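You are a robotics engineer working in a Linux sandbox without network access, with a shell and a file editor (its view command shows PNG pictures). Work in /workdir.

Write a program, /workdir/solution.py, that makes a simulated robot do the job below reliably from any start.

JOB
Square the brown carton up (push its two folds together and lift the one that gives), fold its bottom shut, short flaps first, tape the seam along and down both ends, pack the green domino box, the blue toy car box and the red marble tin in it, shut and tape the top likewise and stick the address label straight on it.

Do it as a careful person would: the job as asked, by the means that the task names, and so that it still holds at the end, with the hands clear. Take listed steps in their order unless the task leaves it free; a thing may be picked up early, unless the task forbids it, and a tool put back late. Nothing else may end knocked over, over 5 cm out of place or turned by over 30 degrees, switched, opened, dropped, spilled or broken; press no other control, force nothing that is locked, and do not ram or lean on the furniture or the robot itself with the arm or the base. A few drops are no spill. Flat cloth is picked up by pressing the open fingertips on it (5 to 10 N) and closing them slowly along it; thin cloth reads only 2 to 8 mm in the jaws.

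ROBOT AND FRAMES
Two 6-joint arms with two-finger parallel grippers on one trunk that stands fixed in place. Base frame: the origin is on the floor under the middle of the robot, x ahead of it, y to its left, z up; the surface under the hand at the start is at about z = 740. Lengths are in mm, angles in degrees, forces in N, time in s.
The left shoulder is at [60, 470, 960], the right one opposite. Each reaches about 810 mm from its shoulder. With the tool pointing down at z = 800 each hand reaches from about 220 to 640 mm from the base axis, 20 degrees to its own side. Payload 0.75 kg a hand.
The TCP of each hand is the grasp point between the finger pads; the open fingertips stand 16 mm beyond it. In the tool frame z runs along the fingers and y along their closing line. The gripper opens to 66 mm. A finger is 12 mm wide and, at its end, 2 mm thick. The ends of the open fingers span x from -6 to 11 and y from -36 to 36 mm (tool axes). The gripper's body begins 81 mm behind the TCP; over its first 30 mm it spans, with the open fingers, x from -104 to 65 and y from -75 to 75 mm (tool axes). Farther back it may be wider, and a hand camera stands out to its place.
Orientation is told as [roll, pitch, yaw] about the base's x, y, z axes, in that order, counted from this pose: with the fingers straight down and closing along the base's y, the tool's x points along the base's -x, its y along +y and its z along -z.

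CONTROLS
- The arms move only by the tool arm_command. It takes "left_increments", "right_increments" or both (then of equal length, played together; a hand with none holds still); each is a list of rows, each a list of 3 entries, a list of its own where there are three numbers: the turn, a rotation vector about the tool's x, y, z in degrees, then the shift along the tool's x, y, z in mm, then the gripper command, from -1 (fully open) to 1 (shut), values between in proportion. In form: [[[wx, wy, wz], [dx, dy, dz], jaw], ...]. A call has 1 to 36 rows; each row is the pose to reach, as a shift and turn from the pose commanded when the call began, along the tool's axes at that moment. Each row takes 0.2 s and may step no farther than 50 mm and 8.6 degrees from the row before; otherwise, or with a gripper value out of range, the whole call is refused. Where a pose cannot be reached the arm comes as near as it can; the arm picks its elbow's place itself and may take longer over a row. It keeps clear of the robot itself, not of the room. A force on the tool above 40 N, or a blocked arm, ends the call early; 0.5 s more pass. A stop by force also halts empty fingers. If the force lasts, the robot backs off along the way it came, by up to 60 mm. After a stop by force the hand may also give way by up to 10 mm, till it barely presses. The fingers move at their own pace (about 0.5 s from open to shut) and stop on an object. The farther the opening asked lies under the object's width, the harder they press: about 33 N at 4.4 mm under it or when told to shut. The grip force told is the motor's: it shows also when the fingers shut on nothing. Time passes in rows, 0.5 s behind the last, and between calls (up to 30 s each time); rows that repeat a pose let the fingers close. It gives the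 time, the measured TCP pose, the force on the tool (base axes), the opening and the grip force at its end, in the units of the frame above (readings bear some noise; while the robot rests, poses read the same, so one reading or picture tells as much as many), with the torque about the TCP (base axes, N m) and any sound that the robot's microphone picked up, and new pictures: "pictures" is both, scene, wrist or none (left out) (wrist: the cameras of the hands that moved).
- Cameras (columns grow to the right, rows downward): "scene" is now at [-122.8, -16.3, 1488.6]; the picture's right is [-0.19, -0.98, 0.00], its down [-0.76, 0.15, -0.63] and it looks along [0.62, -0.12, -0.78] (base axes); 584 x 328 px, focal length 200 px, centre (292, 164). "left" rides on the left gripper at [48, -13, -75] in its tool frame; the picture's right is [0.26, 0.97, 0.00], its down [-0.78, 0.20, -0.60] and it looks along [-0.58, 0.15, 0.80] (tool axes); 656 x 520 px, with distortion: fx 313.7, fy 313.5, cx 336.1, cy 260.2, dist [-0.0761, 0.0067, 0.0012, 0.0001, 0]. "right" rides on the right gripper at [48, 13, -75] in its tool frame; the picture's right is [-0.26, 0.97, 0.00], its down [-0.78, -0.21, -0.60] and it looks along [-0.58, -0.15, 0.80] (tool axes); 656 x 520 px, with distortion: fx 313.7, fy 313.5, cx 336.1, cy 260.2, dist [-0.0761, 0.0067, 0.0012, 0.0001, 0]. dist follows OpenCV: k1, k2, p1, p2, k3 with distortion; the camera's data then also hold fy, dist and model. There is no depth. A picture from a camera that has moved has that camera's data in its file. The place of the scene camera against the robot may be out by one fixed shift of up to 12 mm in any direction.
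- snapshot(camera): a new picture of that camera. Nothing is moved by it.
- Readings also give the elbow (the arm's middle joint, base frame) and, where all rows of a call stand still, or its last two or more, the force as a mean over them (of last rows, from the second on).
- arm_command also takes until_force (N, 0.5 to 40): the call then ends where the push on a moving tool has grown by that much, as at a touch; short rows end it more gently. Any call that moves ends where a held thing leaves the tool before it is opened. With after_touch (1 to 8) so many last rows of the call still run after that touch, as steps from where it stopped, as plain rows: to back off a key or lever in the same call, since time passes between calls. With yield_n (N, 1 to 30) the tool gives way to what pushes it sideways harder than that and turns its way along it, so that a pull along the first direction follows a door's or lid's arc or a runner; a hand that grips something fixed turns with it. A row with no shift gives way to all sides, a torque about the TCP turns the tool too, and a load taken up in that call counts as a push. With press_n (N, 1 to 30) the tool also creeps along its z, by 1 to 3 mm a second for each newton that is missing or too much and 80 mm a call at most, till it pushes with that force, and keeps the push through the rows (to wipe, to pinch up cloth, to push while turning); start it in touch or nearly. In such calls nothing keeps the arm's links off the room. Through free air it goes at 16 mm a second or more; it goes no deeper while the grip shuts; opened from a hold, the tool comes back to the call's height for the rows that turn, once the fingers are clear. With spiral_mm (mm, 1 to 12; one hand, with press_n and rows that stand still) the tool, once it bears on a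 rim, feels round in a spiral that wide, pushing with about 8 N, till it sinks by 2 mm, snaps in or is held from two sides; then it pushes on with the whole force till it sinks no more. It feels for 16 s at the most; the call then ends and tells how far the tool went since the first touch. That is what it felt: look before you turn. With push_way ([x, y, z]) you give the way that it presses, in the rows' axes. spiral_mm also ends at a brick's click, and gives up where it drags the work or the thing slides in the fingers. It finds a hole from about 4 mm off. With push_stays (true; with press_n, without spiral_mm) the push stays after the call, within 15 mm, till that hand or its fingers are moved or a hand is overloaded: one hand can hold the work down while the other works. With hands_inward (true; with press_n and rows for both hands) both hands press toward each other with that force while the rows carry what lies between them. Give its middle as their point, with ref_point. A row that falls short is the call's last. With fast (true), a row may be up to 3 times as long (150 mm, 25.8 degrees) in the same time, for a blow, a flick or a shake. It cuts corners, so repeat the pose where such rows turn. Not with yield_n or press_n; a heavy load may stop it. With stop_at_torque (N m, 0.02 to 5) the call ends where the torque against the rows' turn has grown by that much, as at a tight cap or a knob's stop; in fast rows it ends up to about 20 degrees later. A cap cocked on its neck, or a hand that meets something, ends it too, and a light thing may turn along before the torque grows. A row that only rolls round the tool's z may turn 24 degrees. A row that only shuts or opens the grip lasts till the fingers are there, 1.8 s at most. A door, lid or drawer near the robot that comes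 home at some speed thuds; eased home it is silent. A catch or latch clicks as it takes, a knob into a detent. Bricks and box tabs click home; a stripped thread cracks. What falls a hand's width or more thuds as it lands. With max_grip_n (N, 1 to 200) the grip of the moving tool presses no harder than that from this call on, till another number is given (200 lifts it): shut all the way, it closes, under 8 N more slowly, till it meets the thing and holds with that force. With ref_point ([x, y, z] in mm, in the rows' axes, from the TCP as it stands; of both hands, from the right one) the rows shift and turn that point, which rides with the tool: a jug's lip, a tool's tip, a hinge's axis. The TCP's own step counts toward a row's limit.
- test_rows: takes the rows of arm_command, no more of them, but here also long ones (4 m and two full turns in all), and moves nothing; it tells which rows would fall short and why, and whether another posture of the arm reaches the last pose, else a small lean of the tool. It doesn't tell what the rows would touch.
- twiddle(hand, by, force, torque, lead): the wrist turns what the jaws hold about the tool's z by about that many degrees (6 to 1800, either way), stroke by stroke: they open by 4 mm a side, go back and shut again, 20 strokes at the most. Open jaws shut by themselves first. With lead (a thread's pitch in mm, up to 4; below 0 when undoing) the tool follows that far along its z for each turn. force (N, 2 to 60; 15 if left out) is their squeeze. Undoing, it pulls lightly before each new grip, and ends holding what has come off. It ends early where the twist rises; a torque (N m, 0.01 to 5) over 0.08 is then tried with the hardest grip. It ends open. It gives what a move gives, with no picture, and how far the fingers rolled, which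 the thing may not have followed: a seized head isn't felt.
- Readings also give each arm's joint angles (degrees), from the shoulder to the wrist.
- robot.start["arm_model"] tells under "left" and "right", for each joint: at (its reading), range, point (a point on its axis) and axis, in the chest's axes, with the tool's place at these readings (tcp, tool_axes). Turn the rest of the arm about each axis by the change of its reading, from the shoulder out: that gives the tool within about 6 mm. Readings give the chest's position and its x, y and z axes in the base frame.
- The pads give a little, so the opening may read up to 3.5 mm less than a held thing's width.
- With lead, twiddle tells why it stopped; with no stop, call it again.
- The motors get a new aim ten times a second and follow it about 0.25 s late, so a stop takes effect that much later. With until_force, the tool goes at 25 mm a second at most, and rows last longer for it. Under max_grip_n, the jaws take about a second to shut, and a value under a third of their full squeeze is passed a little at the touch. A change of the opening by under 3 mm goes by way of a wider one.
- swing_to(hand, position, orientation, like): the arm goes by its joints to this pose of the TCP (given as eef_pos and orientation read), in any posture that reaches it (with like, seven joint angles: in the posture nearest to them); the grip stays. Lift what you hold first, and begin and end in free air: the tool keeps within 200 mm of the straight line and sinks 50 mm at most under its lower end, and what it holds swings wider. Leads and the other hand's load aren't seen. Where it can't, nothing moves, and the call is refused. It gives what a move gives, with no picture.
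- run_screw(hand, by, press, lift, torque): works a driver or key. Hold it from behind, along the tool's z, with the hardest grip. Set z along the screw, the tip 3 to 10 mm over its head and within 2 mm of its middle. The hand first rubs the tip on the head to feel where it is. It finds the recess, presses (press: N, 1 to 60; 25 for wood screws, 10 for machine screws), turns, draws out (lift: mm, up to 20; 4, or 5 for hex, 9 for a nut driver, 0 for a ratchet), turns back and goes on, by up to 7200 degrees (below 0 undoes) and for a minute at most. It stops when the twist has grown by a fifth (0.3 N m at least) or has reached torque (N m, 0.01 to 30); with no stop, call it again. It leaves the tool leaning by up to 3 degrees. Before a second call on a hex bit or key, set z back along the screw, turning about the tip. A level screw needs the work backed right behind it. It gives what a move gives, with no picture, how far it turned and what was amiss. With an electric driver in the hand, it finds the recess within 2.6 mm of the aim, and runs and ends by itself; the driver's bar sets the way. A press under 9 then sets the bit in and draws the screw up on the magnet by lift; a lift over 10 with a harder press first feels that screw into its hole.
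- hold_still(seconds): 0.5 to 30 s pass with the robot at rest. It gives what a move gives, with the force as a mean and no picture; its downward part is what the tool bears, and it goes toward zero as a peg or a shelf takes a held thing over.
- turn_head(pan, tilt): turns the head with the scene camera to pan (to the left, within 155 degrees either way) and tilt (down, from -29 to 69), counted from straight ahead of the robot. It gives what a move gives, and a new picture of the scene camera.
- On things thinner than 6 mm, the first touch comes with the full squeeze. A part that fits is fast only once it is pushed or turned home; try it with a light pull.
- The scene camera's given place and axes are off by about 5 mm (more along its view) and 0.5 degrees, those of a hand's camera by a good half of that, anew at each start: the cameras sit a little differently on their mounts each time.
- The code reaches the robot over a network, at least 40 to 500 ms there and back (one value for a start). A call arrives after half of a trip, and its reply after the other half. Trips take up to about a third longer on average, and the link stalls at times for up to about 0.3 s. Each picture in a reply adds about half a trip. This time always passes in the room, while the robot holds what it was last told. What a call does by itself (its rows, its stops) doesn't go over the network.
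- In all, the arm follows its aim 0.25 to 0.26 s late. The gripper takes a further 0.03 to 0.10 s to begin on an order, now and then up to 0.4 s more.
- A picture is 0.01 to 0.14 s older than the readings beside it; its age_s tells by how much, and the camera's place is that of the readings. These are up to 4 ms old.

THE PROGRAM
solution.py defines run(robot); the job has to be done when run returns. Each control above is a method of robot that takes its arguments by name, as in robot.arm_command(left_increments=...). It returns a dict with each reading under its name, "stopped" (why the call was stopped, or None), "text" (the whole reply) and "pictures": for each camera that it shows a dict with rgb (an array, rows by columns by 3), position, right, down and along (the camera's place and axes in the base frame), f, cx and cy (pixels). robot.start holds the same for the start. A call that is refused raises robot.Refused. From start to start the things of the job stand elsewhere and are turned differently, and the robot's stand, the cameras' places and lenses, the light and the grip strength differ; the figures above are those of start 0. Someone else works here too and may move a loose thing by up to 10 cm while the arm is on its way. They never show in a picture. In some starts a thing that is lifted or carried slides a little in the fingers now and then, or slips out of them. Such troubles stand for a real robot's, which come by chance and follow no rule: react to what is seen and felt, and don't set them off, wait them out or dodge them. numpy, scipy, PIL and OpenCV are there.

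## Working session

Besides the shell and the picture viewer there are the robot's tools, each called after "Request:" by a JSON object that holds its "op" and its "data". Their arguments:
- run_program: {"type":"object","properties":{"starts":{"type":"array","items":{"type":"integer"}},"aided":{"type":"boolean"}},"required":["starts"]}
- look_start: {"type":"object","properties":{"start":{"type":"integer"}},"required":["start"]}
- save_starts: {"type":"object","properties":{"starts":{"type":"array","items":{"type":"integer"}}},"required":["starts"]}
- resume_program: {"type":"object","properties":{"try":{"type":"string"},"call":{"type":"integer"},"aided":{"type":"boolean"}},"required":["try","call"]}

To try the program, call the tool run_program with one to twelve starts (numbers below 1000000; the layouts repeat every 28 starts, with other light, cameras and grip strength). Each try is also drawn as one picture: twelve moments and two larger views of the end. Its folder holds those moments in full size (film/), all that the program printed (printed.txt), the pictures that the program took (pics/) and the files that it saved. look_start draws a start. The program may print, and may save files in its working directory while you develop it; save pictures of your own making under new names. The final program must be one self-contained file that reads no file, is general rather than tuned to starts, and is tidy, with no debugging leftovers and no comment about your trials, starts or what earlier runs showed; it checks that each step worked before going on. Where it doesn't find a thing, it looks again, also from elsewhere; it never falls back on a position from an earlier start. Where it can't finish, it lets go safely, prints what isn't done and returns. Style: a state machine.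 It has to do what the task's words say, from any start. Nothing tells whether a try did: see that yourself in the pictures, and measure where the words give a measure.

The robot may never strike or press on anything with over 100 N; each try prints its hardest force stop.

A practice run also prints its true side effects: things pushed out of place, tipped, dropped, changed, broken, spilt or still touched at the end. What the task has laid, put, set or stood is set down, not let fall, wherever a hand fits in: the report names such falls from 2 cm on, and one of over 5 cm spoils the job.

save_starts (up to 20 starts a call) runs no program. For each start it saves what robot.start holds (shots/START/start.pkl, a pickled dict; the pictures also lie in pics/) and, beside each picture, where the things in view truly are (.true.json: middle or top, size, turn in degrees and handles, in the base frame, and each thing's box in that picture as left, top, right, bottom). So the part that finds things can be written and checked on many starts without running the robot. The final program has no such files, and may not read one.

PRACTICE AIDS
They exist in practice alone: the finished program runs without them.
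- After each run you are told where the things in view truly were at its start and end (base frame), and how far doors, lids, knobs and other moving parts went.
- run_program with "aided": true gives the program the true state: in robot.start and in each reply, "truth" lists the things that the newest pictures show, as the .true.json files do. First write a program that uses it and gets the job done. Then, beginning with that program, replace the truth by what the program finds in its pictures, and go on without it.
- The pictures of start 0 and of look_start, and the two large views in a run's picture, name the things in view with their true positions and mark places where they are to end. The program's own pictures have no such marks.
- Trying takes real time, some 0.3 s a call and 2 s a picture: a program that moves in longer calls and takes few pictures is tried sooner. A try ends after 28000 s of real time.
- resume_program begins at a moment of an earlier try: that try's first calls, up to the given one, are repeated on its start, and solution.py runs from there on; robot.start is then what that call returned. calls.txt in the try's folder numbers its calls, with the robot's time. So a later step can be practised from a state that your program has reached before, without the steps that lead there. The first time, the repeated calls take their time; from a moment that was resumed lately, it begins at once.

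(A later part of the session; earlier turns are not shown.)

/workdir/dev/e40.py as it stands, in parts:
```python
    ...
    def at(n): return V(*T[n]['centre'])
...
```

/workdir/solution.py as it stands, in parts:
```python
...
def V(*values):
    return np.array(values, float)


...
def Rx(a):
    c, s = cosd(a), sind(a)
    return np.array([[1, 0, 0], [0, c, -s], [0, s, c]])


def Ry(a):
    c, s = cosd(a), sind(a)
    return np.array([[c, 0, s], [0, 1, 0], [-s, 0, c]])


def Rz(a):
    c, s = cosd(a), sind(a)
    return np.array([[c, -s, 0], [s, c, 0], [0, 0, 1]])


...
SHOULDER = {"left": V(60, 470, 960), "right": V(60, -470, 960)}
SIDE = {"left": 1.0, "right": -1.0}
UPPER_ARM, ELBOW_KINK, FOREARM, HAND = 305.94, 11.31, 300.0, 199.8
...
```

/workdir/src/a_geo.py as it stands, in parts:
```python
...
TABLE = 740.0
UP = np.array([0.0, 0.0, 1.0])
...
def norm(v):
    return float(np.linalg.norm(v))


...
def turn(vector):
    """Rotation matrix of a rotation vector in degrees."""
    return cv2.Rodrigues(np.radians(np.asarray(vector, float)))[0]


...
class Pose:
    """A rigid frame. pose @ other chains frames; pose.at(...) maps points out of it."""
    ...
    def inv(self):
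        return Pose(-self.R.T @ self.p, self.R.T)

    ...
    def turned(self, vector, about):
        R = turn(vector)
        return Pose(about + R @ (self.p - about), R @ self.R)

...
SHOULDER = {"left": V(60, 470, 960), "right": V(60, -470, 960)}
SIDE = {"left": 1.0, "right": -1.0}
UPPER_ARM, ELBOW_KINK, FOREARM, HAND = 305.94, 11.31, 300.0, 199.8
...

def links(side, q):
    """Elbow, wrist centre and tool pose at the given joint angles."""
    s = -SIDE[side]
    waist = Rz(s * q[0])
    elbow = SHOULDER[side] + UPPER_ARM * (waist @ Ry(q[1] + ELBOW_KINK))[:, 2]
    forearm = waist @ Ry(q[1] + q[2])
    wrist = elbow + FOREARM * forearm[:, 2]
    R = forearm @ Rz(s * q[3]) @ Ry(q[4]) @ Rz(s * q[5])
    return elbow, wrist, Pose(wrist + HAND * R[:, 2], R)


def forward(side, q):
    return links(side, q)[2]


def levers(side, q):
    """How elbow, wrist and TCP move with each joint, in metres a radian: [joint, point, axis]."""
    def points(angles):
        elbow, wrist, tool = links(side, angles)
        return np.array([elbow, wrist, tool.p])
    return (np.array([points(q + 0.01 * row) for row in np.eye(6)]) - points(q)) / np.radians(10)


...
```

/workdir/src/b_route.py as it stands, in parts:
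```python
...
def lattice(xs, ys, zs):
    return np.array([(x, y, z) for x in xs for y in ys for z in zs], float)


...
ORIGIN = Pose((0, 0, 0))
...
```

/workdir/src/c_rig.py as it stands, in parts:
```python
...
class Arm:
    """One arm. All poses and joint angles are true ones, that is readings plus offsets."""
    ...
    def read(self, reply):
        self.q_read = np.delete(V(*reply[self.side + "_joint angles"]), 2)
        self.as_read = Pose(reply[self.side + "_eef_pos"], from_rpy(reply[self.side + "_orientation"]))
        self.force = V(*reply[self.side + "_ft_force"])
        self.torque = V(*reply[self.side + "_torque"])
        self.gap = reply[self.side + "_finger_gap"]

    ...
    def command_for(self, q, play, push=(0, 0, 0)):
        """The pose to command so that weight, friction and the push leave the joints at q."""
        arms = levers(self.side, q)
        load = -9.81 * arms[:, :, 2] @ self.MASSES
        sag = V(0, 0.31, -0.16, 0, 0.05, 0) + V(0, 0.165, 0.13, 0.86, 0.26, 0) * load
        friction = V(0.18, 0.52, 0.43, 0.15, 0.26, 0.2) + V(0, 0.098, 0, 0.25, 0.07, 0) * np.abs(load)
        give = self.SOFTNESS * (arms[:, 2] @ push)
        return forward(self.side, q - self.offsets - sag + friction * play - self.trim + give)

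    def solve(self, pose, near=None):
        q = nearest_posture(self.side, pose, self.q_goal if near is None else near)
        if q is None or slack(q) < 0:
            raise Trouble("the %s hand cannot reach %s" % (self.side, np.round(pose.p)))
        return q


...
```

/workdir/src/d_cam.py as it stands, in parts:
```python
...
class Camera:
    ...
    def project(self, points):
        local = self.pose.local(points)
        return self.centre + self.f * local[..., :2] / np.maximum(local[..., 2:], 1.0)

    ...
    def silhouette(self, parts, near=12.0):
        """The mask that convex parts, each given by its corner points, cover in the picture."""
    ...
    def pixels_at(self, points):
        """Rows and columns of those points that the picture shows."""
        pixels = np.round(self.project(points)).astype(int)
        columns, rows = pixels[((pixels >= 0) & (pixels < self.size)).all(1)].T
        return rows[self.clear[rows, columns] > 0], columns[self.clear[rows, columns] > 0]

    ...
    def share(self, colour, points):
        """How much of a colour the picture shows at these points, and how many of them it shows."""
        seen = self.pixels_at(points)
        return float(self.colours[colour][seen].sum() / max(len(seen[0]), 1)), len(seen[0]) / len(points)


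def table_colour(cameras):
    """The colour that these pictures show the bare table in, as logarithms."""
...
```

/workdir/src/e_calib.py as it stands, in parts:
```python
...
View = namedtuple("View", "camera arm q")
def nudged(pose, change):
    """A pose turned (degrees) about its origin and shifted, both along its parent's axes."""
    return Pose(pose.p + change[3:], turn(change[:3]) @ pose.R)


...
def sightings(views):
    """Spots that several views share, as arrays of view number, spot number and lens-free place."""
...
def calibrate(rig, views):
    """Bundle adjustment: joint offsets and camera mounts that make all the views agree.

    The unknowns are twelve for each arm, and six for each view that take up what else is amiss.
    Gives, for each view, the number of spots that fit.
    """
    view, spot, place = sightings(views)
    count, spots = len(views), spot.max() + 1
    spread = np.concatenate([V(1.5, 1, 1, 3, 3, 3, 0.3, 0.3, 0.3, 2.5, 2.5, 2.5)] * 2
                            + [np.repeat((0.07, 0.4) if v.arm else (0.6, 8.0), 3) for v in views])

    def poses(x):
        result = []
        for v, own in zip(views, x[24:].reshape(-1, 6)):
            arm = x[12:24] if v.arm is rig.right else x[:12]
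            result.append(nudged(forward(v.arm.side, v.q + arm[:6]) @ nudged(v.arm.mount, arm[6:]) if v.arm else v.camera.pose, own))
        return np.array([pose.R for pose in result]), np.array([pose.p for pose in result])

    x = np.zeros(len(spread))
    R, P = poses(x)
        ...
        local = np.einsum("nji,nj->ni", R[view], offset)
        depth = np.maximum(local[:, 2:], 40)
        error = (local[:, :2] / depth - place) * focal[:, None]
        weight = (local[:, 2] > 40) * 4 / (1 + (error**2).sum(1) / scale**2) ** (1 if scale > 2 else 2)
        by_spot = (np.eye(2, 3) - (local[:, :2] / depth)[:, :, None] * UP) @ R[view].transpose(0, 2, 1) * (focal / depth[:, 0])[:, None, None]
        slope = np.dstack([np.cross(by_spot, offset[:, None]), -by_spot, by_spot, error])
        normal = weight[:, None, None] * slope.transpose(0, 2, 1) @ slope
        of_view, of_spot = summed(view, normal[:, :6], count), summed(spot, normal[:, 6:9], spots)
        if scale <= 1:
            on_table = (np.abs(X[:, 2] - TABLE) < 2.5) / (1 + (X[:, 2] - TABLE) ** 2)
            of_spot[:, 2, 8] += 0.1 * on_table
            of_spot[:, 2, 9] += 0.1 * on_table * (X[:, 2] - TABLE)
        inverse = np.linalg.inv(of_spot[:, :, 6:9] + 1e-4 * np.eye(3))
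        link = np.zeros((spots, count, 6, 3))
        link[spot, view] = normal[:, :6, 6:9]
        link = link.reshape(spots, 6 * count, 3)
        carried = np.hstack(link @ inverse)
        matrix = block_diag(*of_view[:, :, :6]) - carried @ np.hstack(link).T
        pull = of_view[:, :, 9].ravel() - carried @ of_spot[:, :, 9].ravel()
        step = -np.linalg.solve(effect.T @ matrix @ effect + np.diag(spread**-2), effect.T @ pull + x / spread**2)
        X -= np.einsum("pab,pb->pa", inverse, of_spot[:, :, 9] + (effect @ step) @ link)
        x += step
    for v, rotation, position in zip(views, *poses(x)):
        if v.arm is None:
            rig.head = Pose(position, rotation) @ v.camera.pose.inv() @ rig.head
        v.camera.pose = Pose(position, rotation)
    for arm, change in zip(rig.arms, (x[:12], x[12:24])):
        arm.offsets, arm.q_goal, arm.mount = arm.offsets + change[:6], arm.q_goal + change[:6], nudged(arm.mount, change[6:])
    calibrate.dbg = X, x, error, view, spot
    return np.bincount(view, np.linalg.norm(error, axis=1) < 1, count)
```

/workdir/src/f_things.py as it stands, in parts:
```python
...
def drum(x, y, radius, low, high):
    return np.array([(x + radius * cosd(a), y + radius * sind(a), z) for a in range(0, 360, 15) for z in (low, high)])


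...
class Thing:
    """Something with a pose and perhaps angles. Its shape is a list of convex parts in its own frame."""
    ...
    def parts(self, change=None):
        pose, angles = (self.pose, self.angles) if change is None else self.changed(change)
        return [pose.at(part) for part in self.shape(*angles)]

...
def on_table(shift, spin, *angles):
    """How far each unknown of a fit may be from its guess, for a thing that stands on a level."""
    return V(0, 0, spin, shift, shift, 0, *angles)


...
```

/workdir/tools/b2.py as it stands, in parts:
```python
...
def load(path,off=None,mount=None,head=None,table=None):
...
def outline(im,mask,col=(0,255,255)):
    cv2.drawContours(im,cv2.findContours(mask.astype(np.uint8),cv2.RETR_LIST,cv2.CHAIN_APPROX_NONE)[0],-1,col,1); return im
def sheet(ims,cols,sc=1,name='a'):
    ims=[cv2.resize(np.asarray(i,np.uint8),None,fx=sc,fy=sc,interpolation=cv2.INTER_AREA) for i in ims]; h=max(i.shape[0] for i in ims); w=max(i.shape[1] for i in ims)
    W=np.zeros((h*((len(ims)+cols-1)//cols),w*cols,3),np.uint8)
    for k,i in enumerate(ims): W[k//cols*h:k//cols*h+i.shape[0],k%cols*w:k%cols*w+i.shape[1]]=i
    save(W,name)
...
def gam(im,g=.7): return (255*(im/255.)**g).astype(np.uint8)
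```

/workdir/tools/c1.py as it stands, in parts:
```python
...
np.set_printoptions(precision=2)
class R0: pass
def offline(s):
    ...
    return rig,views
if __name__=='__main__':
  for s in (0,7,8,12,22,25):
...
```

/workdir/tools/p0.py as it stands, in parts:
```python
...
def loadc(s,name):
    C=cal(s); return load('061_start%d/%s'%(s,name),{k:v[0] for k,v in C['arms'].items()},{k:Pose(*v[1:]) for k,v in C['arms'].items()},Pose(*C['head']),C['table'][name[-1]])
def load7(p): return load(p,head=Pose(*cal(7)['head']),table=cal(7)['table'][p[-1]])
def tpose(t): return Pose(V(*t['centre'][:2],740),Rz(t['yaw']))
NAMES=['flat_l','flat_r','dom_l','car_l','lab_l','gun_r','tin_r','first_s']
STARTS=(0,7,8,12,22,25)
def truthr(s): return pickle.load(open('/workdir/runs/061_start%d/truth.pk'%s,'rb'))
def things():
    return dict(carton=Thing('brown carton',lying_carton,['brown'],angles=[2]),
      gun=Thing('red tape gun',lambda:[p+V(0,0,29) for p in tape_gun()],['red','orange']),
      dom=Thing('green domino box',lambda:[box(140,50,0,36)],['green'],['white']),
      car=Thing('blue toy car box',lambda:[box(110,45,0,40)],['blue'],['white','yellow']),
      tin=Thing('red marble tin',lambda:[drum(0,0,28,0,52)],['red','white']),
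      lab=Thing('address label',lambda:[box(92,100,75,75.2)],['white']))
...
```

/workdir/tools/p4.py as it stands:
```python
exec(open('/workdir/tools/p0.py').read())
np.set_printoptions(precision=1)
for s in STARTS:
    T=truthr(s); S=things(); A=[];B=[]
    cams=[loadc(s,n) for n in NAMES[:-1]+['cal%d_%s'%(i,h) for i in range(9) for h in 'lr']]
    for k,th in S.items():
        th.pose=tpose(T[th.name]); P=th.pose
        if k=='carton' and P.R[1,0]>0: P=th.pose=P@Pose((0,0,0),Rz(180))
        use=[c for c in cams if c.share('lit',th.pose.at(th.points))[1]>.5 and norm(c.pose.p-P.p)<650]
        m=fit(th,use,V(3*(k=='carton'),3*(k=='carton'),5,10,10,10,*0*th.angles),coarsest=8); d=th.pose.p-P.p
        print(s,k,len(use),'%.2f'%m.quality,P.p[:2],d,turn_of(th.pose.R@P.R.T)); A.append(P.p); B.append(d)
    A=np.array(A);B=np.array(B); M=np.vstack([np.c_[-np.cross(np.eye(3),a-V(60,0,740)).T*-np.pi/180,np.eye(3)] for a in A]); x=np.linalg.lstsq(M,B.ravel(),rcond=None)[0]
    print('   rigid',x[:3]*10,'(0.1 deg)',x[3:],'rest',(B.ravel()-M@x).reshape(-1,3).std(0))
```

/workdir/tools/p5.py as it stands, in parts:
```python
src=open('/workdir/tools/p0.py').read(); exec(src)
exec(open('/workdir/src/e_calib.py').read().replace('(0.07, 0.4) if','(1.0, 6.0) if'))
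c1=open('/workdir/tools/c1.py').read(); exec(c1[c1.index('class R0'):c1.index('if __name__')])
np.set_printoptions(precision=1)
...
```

```bash
cd /workdir; cat > tools/p6.py <<'EOF'
exec(open('/workdir/tools/p0.py').read())
c1=open('/workdir/tools/c1.py').read(); exec(c1[c1.index('class R0'):c1.index('if __name__')])
np.set_printoptions(precision=2)
src=open('/workdir/src/e_calib.py').read()
src=src.replace("for v in views])\n\n    def poses","for v in views]+[EXTRA]*2)\n\n    def poses").replace("for v, own in zip(views, x[24:].reshape(-1, 6)):","for v, own in zip(views, x[24:24+6*count].reshape(-1, 6)):\n            ex=x[24+6*count:].reshape(2,-1)[int(v.arm is rig.right)]")
src=src.replace("forward(v.arm.side, v.q + arm[:6]) @","fwd(v.arm.side, v.q + arm[:6], ex, v.camera.dr) @").replace("(0.07, 0.4)","OWN").replace("= sightings(views)","= SIGHT")
exec(src)
GROUPS={'sag':[0,.1,.1,.5,.5,0],'bl':[0,0,0,.3,.3,0],'dir':[.15]*6,'gain':[.5]*6,'base':[.3,.3,0,4,4,3],'len':[2,2,2,0,0,0],'twist':[.3]*6}
def fwd(side,q,ex,dr):
    e={g:np.zeros(6) for g in GROUPS}; k=0
    for g in USE:
        m=np.array(GROUPS[g])>0; e[g][m]=ex[k:k+m.sum()]; k+=m.sum()
    if 'sag' in USE or 'bl' in USE:
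        key=(side,)+tuple(q.round(0))
        if key not in TAU: TAU[key]=-9.81*levers(side,q)[:,:,2]@Arm.MASSES
        q=q+e['sag']*TAU[key]+e['bl']*np.tanh(TAU[key]/.05)
    q=q+e['dir']*dr+e['gain']*(q-V(40,20,85,0,70,0))/57
    s=-SIDE[side]; t=e['twist']; waist=Rz(s*q[0])@Rx(t[0]); el=(UPPER_ARM+e['len'][0])*(waist@Ry(q[1]+ELBOW_KINK))[:,2]; fo=waist@Ry(q[1])@Rx(t[1])@Rz(t[2])@Ry(q[2])@Rx(t[3])
    R=fo@Rz(s*q[3])@Rx(t[4])@Ry(q[4])@Rx(t[5])@Rz(s*q[5])
    return Pose(SHOULDER[side]+e['base'][3:],turn(e['base'][:3]))@Pose(el+(FOREARM+e['len'][1])*fo[:,2]+(HAND+e['len'][2])*R[:,2],R)
TAU={}
for s in map(int,sys.argv[1].split(',')):
    rig,views=offline(s); SIGHT=sightings(views); pickle.dump(SIGHT,open('/workdir/runs/sight_%d.pk'%s,'wb'))
    for USE in ([],['sag'],['sag','bl'],['dir'],['gain'],['base'],['len'],['twist']):
        OWN=(.07,.4); EXTRA=V(*[v for g in USE for v in GROUPS[g] if v>0])
        rig,views=offline(s); prev=V(0,0,90,0,85,0)
        for i,v in enumerate(views):
            v.camera.dr=np.sign(v.q-(views[i-1].q if i%9 else prev)) if v.arm else 0
        good=calibrate(rig,views); X,x,e,view,spot=calibrate.dbg; own=x[24:24+6*18].reshape(-1,6)/np.repeat(OWN,3); ex=x[24+6*19:].reshape(2,-1)
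        print(s,USE,'own chi %.0f'%(own**2).sum(),'ex chi %.0f'%((ex/EXTRA)**2).sum(),'robust %.0f'%np.log1p((e**2).sum(1)/.5).sum(),'q1',x[[0,12]],*ex,flush=True)
EOF
(python tools/p6.py 0,8,25 > /tmp/a.txt &  python tools/p6.py 22,7,12 > /tmp/b.txt; wait); cat /tmp/a.txt /tmp/b.txt
```

```text
0 [] own chi 109 ex chi 0 robust 3766 q1 [ 0.66 -0.79] [] []
0 ['sag'] own chi 49 ex chi 3 robust 3736 q1 [ 0.74 -0.82] [-0.    0.02 -0.38 -0.26] [0.01 0.   0.58 0.27]
0 ['sag', 'bl'] own chi 42 ex chi 6 robust 3733 q1 [ 0.76 -0.84] [-0.01  0.01 -0.69 -0.48  0.13  0.08] [ 0.01  0.    0.65  0.52 -0.04 -0.09]
0 ['dir'] own chi 50 ex chi 3 robust 3743 q1 [ 0.71 -0.79] [-0.01 -0.03 -0.01  0.15  0.08  0.03] [-0.03 -0.01 -0.04 -0.17 -0.01 -0.06]
0 ['gain'] own chi 67 ex chi 0 robust 3745 q1 [ 0.7  -0.82] [-0.01  0.1   0.07  0.1  -0.05 -0.  ] [-0.04 -0.01  0.01 -0.14  0.    0.03]
0 ['base'] own chi 24 ex chi 7 robust 3706 q1 [ 0.53 -0.57] [ 0.02 -0.53 -1.47 -0.3   0.18] [-0.06  0.56  2.17 -0.65 -0.21]
0 ['len'] own chi 101 ex chi 2 robust 3767 q1 [ 0.61 -0.75] [ 0.74 -1.19 -2.58] [-0.06  0.62  0.41]
0 ['twist'] own chi 69 ex chi 4 robust 3732 q1 [ 1.07 -1.02] [-0.1  -0.07  0.35 -0.18 -0.04  0.16] [-0.11  0.    0.31 -0.01 -0.13  0.1 ]
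8 [] own chi 21 ex chi 0 robust 2686 q1 [-0.79  0.84] [] []
8 ['sag'] own chi 20 ex chi 0 robust 2686 q1 [-0.8   0.83] [-0.01 -0.03 -0.06 -0.07] [-0.   -0.03 -0.05  0.01]
8 ['sag', 'bl'] own chi 19 ex chi 0 robust 2686 q1 [-0.81  0.84] [-0.   -0.03 -0.08  0.05  0.01 -0.04] [-0.   -0.03 -0.08 -0.1   0.01  0.04]
8 ['dir'] own chi 17 ex chi 0 robust 2686 q1 [-0.8   0.86] [ 0.01  0.02  0.    0.02  0.03 -0.02] [-0.01 -0.03 -0.01  0.01  0.   -0.03]
8 ['gain'] own chi 18 ex chi 0 robust 2685 q1 [-0.84  0.87] [ 0.02 -0.03 -0.02  0.01  0.08 -0.01] [-0.07  0.01  0.06  0.02 -0.04 -0.01]
8 ['base'] own chi 12 ex chi 1 robust 2683 q1 [-0.77  0.79] [-0.16  0.   -0.12 -0.24  1.29] [-0.08 -0.12 -0.    0.11 -0.29]
8 ['len'] own chi 20 ex chi 1 robust 2686 q1 [-0.8   0.83] [0.18 0.06 0.39] [-0.28  0.34  1.59]
8 ['twist'] own chi 20 ex chi 0 robust 2686 q1 [-0.71  0.87] [-0.01 -0.06  0.03 -0.06  0.01 -0.05] [-0.02  0.01 -0.    0.01 -0.02 -0.  ]
25 [] own chi 48 ex chi 0 robust 3460 q1 [1.59 0.6 ] [] []
25 ['sag'] own chi 44 ex chi 1 robust 3450 q1 [1.65 0.63] [ 0.01 -0.04  0.35  0.28] [0.02 0.   0.16 0.13]
25 ['sag', 'bl'] own chi 43 ex chi 3 robust 3448 q1 [1.67 0.65] [ 0.02 -0.04  0.43  0.43 -0.03 -0.05] [ 0.02  0.01  0.23  0.39 -0.02 -0.09]
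25 ['dir'] own chi 39 ex chi 1 robust 3455 q1 [1.61 0.6 ] [-0.02 -0.05 -0.03 -0.11 -0.   -0.08] [ 0.    0.01  0.   -0.03 -0.    0.04]
25 ['gain'] own chi 39 ex chi 1 robust 3442 q1 [1.65 0.55] [-0.02  0.29  0.29 -0.06 -0.09  0.05] [ 0.03  0.1   0.02 -0.04  0.02  0.01]
25 ['base'] own chi 32 ex chi 3 robust 3422 q1 [1.55 0.51] [ 0.43  0.1   0.64 -1.59 -1.54] [-0.13  0.12 -0.61  1.94  0.49]
25 ['len'] own chi 47 ex chi 3 robust 3442 q1 [1.42 0.49] [0.33 1.92 0.77] [ 2.03  0.9  -1.52]
25 ['twist'] own chi 44 ex chi 1 robust 3454 q1 [1.56 0.56] [ 0.1  -0.07 -0.11 -0.02  0.04  0.01] [-0.1   0.06  0.02 -0.09 -0.02  0.09]
22 [] own chi 59 ex chi 0 robust 4608 q1 [-0.08  0.18] [] []
22 ['sag'] own chi 44 ex chi 1 robust 4586 q1 [-0.05  0.14] [-0.01 -0.   -0.18 -0.22] [ 0.   -0.04  0.2   0.26]
22 ['sag', 'bl'] own chi 41 ex chi 2 robust 4586 q1 [-0.04  0.11] [-0.02 -0.   -0.22 -0.47  0.02  0.09] [ 0.01 -0.04  0.22  0.39 -0.01 -0.04]
22 ['dir'] own chi 41 ex chi 1 robust 4587 q1 [-0.05  0.22] [0.04 0.02 0.01 0.04 0.1  0.01] [ 0.   -0.   -0.   -0.08 -0.01 -0.04]
22 ['gain'] own chi 49 ex chi 0 robust 4530 q1 [-0.08  0.18] [0.06 0.01 0.04 0.04 0.09 0.03] [-0.05 -0.02  0.01 -0.04  0.01  0.01]
22 ['base'] own chi 34 ex chi 1 robust 4581 q1 [-0.03  0.16] [-0.11 -0.23 -0.78  0.98  1.64] [-0.06  0.07 -0.13  0.16 -0.97]
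22 ['len'] own chi 54 ex chi 1 robust 4608 q1 [-0.08  0.21] [-0.02 -0.62 -0.51] [-0.85  0.7   1.25]
22 ['twist'] own chi 38 ex chi 2 robust 4582 q1 [0.18 0.04] [-0.17 -0.06  0.21 -0.17 -0.07  0.27] [-0.1   0.01  0.09 -0.08 -0.02 -0.01]
7 [] own chi 48 ex chi 0 robust 3422 q1 [0.47 1.77] [] []
7 ['sag'] own chi 42 ex chi 1 robust 3416 q1 [0.48 1.79] [-0.01  0.06  0.3   0.14] [ 0.   -0.04  0.19  0.15]
7 ['sag', 'bl'] own chi 38 ex chi 4 robust 3412 q1 [0.49 1.82] [-0.01  0.07  0.44  0.5  -0.04 -0.12] [ 0.01 -0.04  0.4   0.26 -0.07 -0.03]
7 ['dir'] own chi 34 ex chi 1 robust 3418 q1 [0.48 1.78] [-0.02 -0.07 -0.04 -0.06  0.01  0.04] [-0.03  0.01  0.04 -0.04 -0.   -0.01]
7 ['gain'] own chi 43 ex chi 1 robust 3409 q1 [0.4  1.76] [ 0.17  0.16  0.17 -0.09 -0.01  0.05] [ 0.02  0.26  0.29 -0.02  0.    0.04]
7 ['base'] own chi 25 ex chi 2 robust 3377 q1 [0.39 1.58] [ 0.14  0.07  1.14 -2.34  0.79] [-0.18 -0.06  0.71  2.63  0.02]
7 ['len'] own chi 34 ex chi 3 robust 3391 q1 [0.33 1.58] [ 1.76  1.65 -0.08] [ 1.9   1.25 -1.55]
7 ['twist'] own chi 44 ex chi 1 robust 3412 q1 [0.46 1.76] [ 0.08  0.   -0.07 -0.03  0.06 -0.13] [-0.18  0.04  0.04 -0.03  0.05  0.01]
12 [] own chi 47 ex chi 0 robust 3101 q1 [ 2.05 -0.94] [] []
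12 ['sag'] own chi 33 ex chi 1 robust 3091 q1 [ 2.13 -0.94] [ 0.   -0.05 -0.02 -0.11] [0.01 0.02 0.44 0.15]
12 ['sag', 'bl'] own chi 26 ex chi 4 robust 3090 q1 [ 2.16 -0.97] [-0.   -0.06 -0.02 -0.43 -0.    0.11] [ 0.01  0.02  0.66  0.32 -0.09 -0.06]
12 ['dir'] own chi 35 ex chi 1 robust 3091 q1 [ 2.07 -0.95] [-0.01  0.01  0.04 -0.01  0.03 -0.01] [-0.    0.01 -0.01 -0.11 -0.06  0.02]
12 ['gain'] own chi 37 ex chi 0 robust 3091 q1 [ 2.11 -0.97] [-0.01  0.22  0.19  0.02 -0.03  0.02] [-0.02 -0.02 -0.06 -0.11 -0.02  0.01]
12 ['base'] own chi 22 ex chi 4 robust 3060 q1 [ 1.83 -0.84] [ 0.16 -0.4  -0.41 -1.78 -0.86] [0.14 0.31 1.88 0.23 1.08]
12 ['len'] own chi 44 ex chi 1 robust 3080 q1 [ 1.93 -0.95] [ 0.51  0.08 -1.16] [1.64 0.36 0.01]
12 ['twist'] own chi 38 ex chi 1 robust 3092 q1 [ 2.16 -1.13] [ 0.06 -0.02  0.11 -0.   -0.03  0.04] [-0.   -0.04  0.18 -0.07 -0.01  0.15]
```

```bash
cd /workdir; python - <<'EOF'
s=open('/workdir/src/a_geo.py').read()
old=s[s.index('def links('):s.index('def forward(')]
new='''def links(side, q, base=None):
    """Elbow, wrist centre and tool pose at the given joint angles, with the arm on its true base or another."""
    s, base = -SIDE[side], base or BASE[side]
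    waist = base.R @ Rz(s * q[0])
    elbow = base.p + UPPER_ARM * (waist @ Ry(q[1] + ELBOW_KINK))[:, 2]
    forearm = waist @ Ry(q[1] + q[2])
    wrist = elbow + FOREARM * forearm[:, 2]
    R = forearm @ Rz(s * q[3]) @ Ry(q[4]) @ Rz(s * q[5])
    return elbow, wrist, Pose(wrist + HAND * R[:, 2], R)


'''
s=s.replace(old,new).replace('def forward(side, q):\n    return links(side, q)[2]','def forward(side, q, base=None):\n    return links(side, q, base)[2]')
s=s.replace('''SIDE = {"left": 1.0, "right": -1.0}''','''BASE = {side: Pose(point) for side, point in SHOULDER.items()}      # where calibration finds the shoulders to be
SIDE = {"left": 1.0, "right": -1.0}''')
s=s.replace('''    s = -SIDE[side]
    w = pose.p - HAND * pose.R[:, 2] - SHOULDER[side]
''','''    s, pose = -SIDE[side], BASE[side].inv() @ pose
    w = pose.p - HAND * pose.R[:, 2]
''')
open('/workdir/src/a_geo.py','w').write(s)
s=open('/workdir/src/c_rig.py').read()
s=s.replace("return forward(self.side, q - self.offsets - sag + friction * play - self.trim + give)","return forward(self.side, q - self.offsets - sag + friction * play - self.trim + give, Pose(SHOULDER[self.side]))")
open('/workdir/src/c_rig.py','w').write(s)
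s=open('/workdir/src/e_calib.py').read()
s=s.replace("V(1.5, 1, 1, 3, 3, 3, 0.3, 0.3, 0.3, 2.5, 2.5, 2.5)] * 2","V(1.5, 1, 1, 3, 3, 3, 0.3, 0.3, 0.3, 2.5, 2.5, 2.5, 0.4, 0.4, 0.01, 3, 3, 3)] * 2").replace("(0.07, 0.4)","(0.05, 0.3)")
s=s.replace("x[24:].reshape","x[36:].reshape").replace("arm = x[12:24] if v.arm is rig.right else x[:12]\n            result.append(nudged(forward(v.arm.side, v.q + arm[:6]) @ nudged(v.arm.mount, arm[6:]) if v.arm else v.camera.pose, own))","""pose = v.camera.pose
            if v.arm:
                joints, mount, base = x[:36].reshape(2, 3, 6)[rig.arms.index(v.arm)]
                pose = forward(v.arm.side, v.q + joints, nudged(BASE[v.arm.side], base)) @ nudged(v.arm.mount, mount)
            result.append(nudged(pose, own))""")
a=s.index("        if scale <= 1:"); b=s.index("        inverse = ")
s=s[:a]+s[b:]
s=s.replace('''    for arm, change in zip(rig.arms, (x[:12], x[12:24])):
        arm.offsets, arm.q_goal, arm.mount = arm.offsets + change[:6], arm.q_goal + change[:6], nudged(arm.mount, change[6:])
''','''    for arm, (joints, mount, base) in zip(rig.arms, x[:36].reshape(2, 3, 6)):
        arm.offsets, arm.q_goal, arm.mount = arm.offsets + joints, arm.q_goal + joints, nudged(arm.mount, mount)
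        BASE[arm.side] = nudged(BASE[arm.side], base)
''').replace("twelve for each arm","eighteen for each arm").replace("joint offsets and camera mounts","joint offsets, camera mounts and arm bases")
s+='''

def table_heights(cameras):
    """Points of the bare table, each found as the height at which the pictures agree about its grain."""
    greys = [np.log(cv2.cvtColor(camera.rgb, cv2.COLOR_RGB2GRAY) + np.float32(8)) for camera in cameras]
    grains = [np.clip(cv2.GaussianBlur(grey, None, 1) - cv2.GaussianBlur(grey, None, 4), -0.04, 0.04) for grey in greys]
    rises = np.arange(-12.0, 12.1)
    stack = lattice(np.linspace(-30, 30, 31), np.linspace(-30, 30, 31), rises).reshape(-1, len(rises), 3).transpose(1, 0, 2)
    points = []
    for middle in lattice(range(280, 720, 60), range(-580, 440, 60), (TABLE,)):
        patches = []
        for camera, grain in zip(cameras, grains):
            seen = camera.pixels_at(middle + stack[len(rises) // 2])
            if len(seen[0]) == stack.shape[1] and norm(camera.pose.p - middle) < 650:
                tints = np.log(camera.rgb[seen] + 3.0) - camera.table_colour
                if np.mean((np.ptp(tints, axis=1) < 0.15) & (np.abs(tints[:, 1]) < 0.5)) > 0.95:
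                    patch = cv2.remap(grain, camera.project(middle + stack).astype(np.float32), None, cv2.INTER_LINEAR)
                    patches.append(patch / (np.linalg.norm(patch, axis=1, keepdims=True) + 1e-6))
        if len(patches) >= 2:
            likeness = ((np.sum(patches, axis=0) ** 2).sum(1) / len(patches) - 1) / (len(patches) - 1)
            best = likeness.argmax()
            if 3 < best < len(rises) - 4 and likeness[best] > max(0.3, 0.06 + max(likeness[best - 4], likeness[best + 4])):
                points.append(middle + UP * rises[best])
    return np.array(points).reshape(-1, 3)


def level(rig, cameras):
    """Tilt and raise all that is calibrated, so that the table comes out level and at its known height."""
    middle, points = V(450, -80, TABLE), table_heights(cameras)
    terms, heights = np.column_stack([points[:, :2] - middle[:2], np.ones(len(points))]), points[:, 2] - TABLE
    plane = np.zeros(3)
    for scale in (8, 4, 2, 1.5, 1.5):
        weighted = terms.T / (1 + ((heights - terms @ plane) / scale) ** 2)
        plane = np.linalg.solve(weighted @ terms + np.diag(V(0.003, 0.003, 2) ** -2), weighted @ heights)
    correction = ORIGIN.turned(np.degrees(V(-plane[1], plane[0], 0)), middle) - UP * plane[2]
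    rig.head = correction @ rig.head
    for side in BASE:
        BASE[side] = correction @ BASE[side]
    for camera in cameras:
        camera.pose = correction @ camera.pose
    level.dbg = points, plane, heights - terms @ plane
'''
open('/workdir/src/e_calib.py','w').write(s)
EOF
cat > tools/c1.py <<'EOF'
exec(open('/workdir/tools/b2.py').read())
np.set_printoptions(precision=2)
class R0: pass
def offline(s):
    rig=R0(); rig.left,rig.right=rig.arms=Arm('left'),Arm('right'); rig.head=ORIGIN
    views=[]
    for a in rig.arms:
        BASE[a.side]=Pose(SHOULDER[a.side])
        cams=[load('061_start%d/cal%d_%s'%(s,i,a.side[0])) for i in range(9)]
        q=cams[0].meta['arms'][a.side][0]; a.q_goal=q
        a.mount=forward(a.side,q).inv()@cams[0].pose
        views+=[View(c,a,c.meta['arms'][a.side][0]) for c in cams]
    views.append(View(load('061_start%d/first_s'%s),None,None))
    return rig,views
if __name__=='__main__':
  for s in map(int,sys.argv[1].split(',')):
    rig,views=offline(s); t=time.time(); good=calibrate(rig,views); X,x,e,view,spot=calibrate.dbg
    table={k:table_colour([v.camera for v in views if v.camera.name[-1]==k]) for k in 'lrs'}
    for v in views: v.camera.table_colour=table[v.camera.name[-1]]
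    t1=time.time(); level(rig,[v.camera for v in views[:-1]]); P,pl,r=level.dbg
    print(s,'%.1fs %.1fs'%(t1-t,time.time()-t1),'base',x[12:18],x[30:36],'level',len(P),np.degrees(pl[:2]),pl[2].round(1),'res',np.percentile(abs(r),[50,90]),P.min(0),P.max(0))
    pickle.dump(dict(arms={a.side:(a.offsets,a.mount.p,a.mount.R) for a in rig.arms},base={k:(b.p,b.R) for k,b in BASE.items()},table=table,head=(rig.head.p,rig.head.R)),open('/workdir/runs/cal_%d.pk'%s,'wb'))
EOF
sed -i "s/    C=cal(s); return load/    C=cal(s); BASE.update({k:Pose(*v) for k,v in C['base'].items()}); return load/" tools/p0.py
(python tools/c1.py 0,8,25 > /tmp/a.txt &  python tools/c1.py 22,7,12 > /tmp/b.txt; wait); cat /tmp/a.txt /tmp/b.txt; python tools/p4.py | awk '{ if ($1=="rigid") print; else printf "%s ", $0; }' | sed -E 's/[0-9]+ (carton|gun|dom|car|tin|lab) [0-9]+ [0-9.]+ \[[^]]*\] (\[[^]]*\]) \[[^]]*\]/\1\2/g'
```

```text
0 16.3s 1.7s base [-0.03 -0.5  -0.   -0.92 -0.11 -0.39] [-0.11  0.6  -0.    1.31 -0.43 -0.25] level 20 [ 0.16 -0.15] -0.6 res [0.4  0.72] [ 280. -400.  738.] [700. 380. 741.]
8 14.1s 1.3s base [-0.14  0.1   0.   -0.22 -0.22  0.56] [-0.07 -0.03  0.    0.04  0.16 -1.28] level 21 [-0.13 -0.01] -1.7 res [0.15 0.73] [ 280. -340.  736.] [700. 380. 739.]
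25 13.5s 1.2s base [ 0.46  0.15 -0.    0.64 -1.6  -0.83] [-0.12  0.16  0.   -0.62  1.8   0.68] level 15 [ 0.1  -0.17] 0.6 res [0.4  1.29] [ 340. -340.  738.] [700. 380. 742.]
22 14.9s 1.9s base [-0.16 -0.26  0.   -0.46  0.81  1.09] [-0.1   0.07  0.   -0.07 -0.21 -0.66] level 22 [-0.03 -0.06] -0.6 res [0.25 1.48] [ 280. -400.  738.] [700. 380. 741.]
7 12.8s 1.2s base [ 0.08  0.15 -0.    0.73 -2.38 -0.36] [-0.23 -0.    0.    0.32  2.58 -0.31] level 18 [-0.18  0.02] -1.6 res [0.48 1.33] [ 280. -400.  736.] [700. 380. 745.]
12 14.8s 1.8s base [ 0.21 -0.39 -0.   -0.25 -1.42 -0.83] [ 0.18  0.33 -0.    1.13  0.54  0.19] level 15 [-0.09 -0.11] -0.1 res [0.3  1.49] [ 340. -340.  737.] [700. 380. 741.]
carton[ 4.7 -5.9 -3.1] gun[-0.8 -7.2 -1.4] dom[ 5.4 -5.9  0.7] car[ 7.5 -6.5 -0.3] tin[-0.8 -4.9 -0.3] lab[ 5.4 -7.9  0.7]    rigid [ 1.  -0.9 -6.2] (0.1 deg) [ 4.  -1.9 -1.2] rest [0.7 0.2 1.2]
carton[ 2.2 -0.4 -4.3] gun[ 3.3 -1.2 -1.6] dom[ 0.6 -1.   0.8] car[ 2.8  1.8 -3.8] tin[ 4.1 -1.3 -0.5] lab[ 0.2 -0.3  0.3]    rigid [-0.2  0.7  1.7] (0.1 deg) [ 2.1 -1.5 -1. ] rest [1.  1.  1.9]
carton[ 1.5 -3.9 -1.3] gun[ 2.3 -1.2 -1.2] dom[ 0.6 -1.5  0. ] car[ 0.9 -1.7  0.8] tin[ 2.2 -1.2 -2.7] lab[ 0.6 -1.6  0.5]    rigid [ 1.7 -3.1  1.2] (0.1 deg) [ 1.2 -2.5 -2.1] rest [0.1 1.  0.5]
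carton[ 1.4 -0.5 -1.7] gun[-1.8 -2.  -3.4] dom[ 0.5 -0.   0.1] car[ 1.   0.9 -0.5] tin[-2.9 -0.6 -3.6] lab[ 0.3 -0.7 -0.2]    rigid [ 2.6 -0.9 -2.5] (0.1 deg) [-0.1  1.4 -2.1] rest [0.8 0.7 0.4]
carton[ 8.6 -5.  -2.6] gun[ 4.3 -7.4 -0.4] dom[10.1 -3.2  0.3] car[11.9 -2.8 -1.8] tin[ 4.4 -4.8 -1.4] lab[ 9.6 -4.8  0.4]    rigid [ 0.4 -2.7 -5.2] (0.1 deg) [ 8.2 -1.3 -2.6] rest [0.6 1.2 1. ]
carton[-0.9  2.2 -1.4] gun[ 1.3  2.8 -2.5] dom[-3.5  4.5  0.1] car[-3.1  4.4 -1.2] tin[-0.1  1.9 -2.5] lab[-3.4  4.1 -0. ]    rigid [ 1.6 -0.2  3.3] (0.1 deg) [-1.8  0.6 -1.4] rest [0.6 0.9 0.5]
```

```bash
cd /workdir; cat > tools/p7.py <<'EOF'
exec(open('/workdir/tools/p0.py').read())
np.set_printoptions(precision=1)
ims=[]
for s in STARTS:
    T=truthr(s); S=things(); A=[];B=[]
    cams=[loadc(s,n) for n in NAMES[:-1]+['cal%d_%s'%(i,h) for i in range(9) for h in 'lr']]
    def go(th,spread,P):
        use=[c for c in cams if c.share('lit',th.pose.at(th.points))[1]>.5 and norm(c.pose.p-P.p)<650]
        return fit(th,use,spread,coarsest=8)
    for k in ('dom','car','lab','tin'):
        th=S[k]; P=th.pose=tpose(T[th.name]); go(th,on_table(10,5),P); A.append(P.p); B.append(th.pose.p)
    A=np.array(A);B=np.array(B); M=np.array([r for a in A for r in ((-a[1],1,0),(a[0],0,1))]); x=np.linalg.lstsq(M,(B-A)[:,:2].ravel(),rcond=None)[0]; X=Pose((x[1],x[2],0),Rz(np.degrees(x[0])))
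    P=tpose(T['brown carton']); P=X@(P@Pose((0,0,0),Rz(180)) if P.R[1,0]>0 else P)
    th=Thing('c',lambda l,r,n,f,h:[lattice((l,r),(n,f),(0,h))],['brown'],angles=(-122,292,-136,136,10)); th.pose=P; m=go(th,V(0,0,2,0,0,0,9,9,9,9,5),P); print(s,'carton %.2f'%m.quality,th.angles,end=' ')
    P=X@tpose(T['red tape gun'])
    th=Thing('g',lambda a,b,c,d,h,x,y,r,w:[lattice((a,b),(c,d),(29-h,29+h)),drum(x,y,r,29-w,29+w)],['red','orange'],angles=(-154,-18,-28,-6,15,38.5,10,53,24)); th.pose=P; m=go(th,V(0,0,.5,0,0,0,*[5]*9),P); print('gun %.2f'%m.quality,th.angles,end=' ')
    if s in (0,25):
        for n in (5,6): c=cams[n]; x,y,w,h=cv2.boundingRect(c.silhouette(th.parts())); ims.append(outline(gam(c.rgb),c.silhouette(th.parts()))[max(y-30,0):y+h+90,max(x-30,0):x+w+60])
    P=X@tpose(T['red marble tin']); th=Thing('t',lambda r,h:[drum(0,0,r,0,h)],['red','white'],angles=(28,52)); th.pose=P; m=go(th,V(0,0,0,5,5,0,5,5),P); print('tin %.2f'%m.quality,th.angles)
sheet(ims,2,1.6)
EOF
python tools/p7.py
```

```text
0 carton 0.91 [-115.5  289.3 -134.3  135.4   10.2] gun 0.89 [-151.9  -24.5  -26.4   -7.    14.4   38.     9.8   52.2   26.7] tin 0.94 [25.9 50.2]
7 carton 0.89 [-117.2  287.8 -135.4  135.     9.6] gun 0.90 [-152.5  -25.9  -27.    -7.    14.2   37.6    7.8   52.5   26.6] tin 0.88 [25.3 52.3]
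8 carton 0.90 [-113.8  290.2 -136.4  133.5   11.2] gun 0.89 [-152.5  -25.2  -26.3   -7.3   14.6   38.1   10.3   52.3   26.3] tin 0.89 [25.8 50.1]
12 carton 0.91 [-115.6  289.  -134.1  135.8    9.5] gun 0.90 [-149.4  -24.5  -26.    -8.3   17.1   37.9    8.6   52.1   26.4] tin 0.93 [26. 49.]
22 carton 0.90 [-115.7  290.6 -135.4  135.3    9.5] gun 0.90 [-152.3  -24.   -28.1   -8.7   14.8   38.1    8.    52.4   26.3] tin 0.91 [25.7 50.5]
25 carton 0.92 [-116.4  291.1 -134.8  135.7    9.7] gun 0.87 [-152.   -25.4  -27.1   -8.4   15.4   38.5    9.1   52.    26.6] tin 0.89 [26.  49.4]
```

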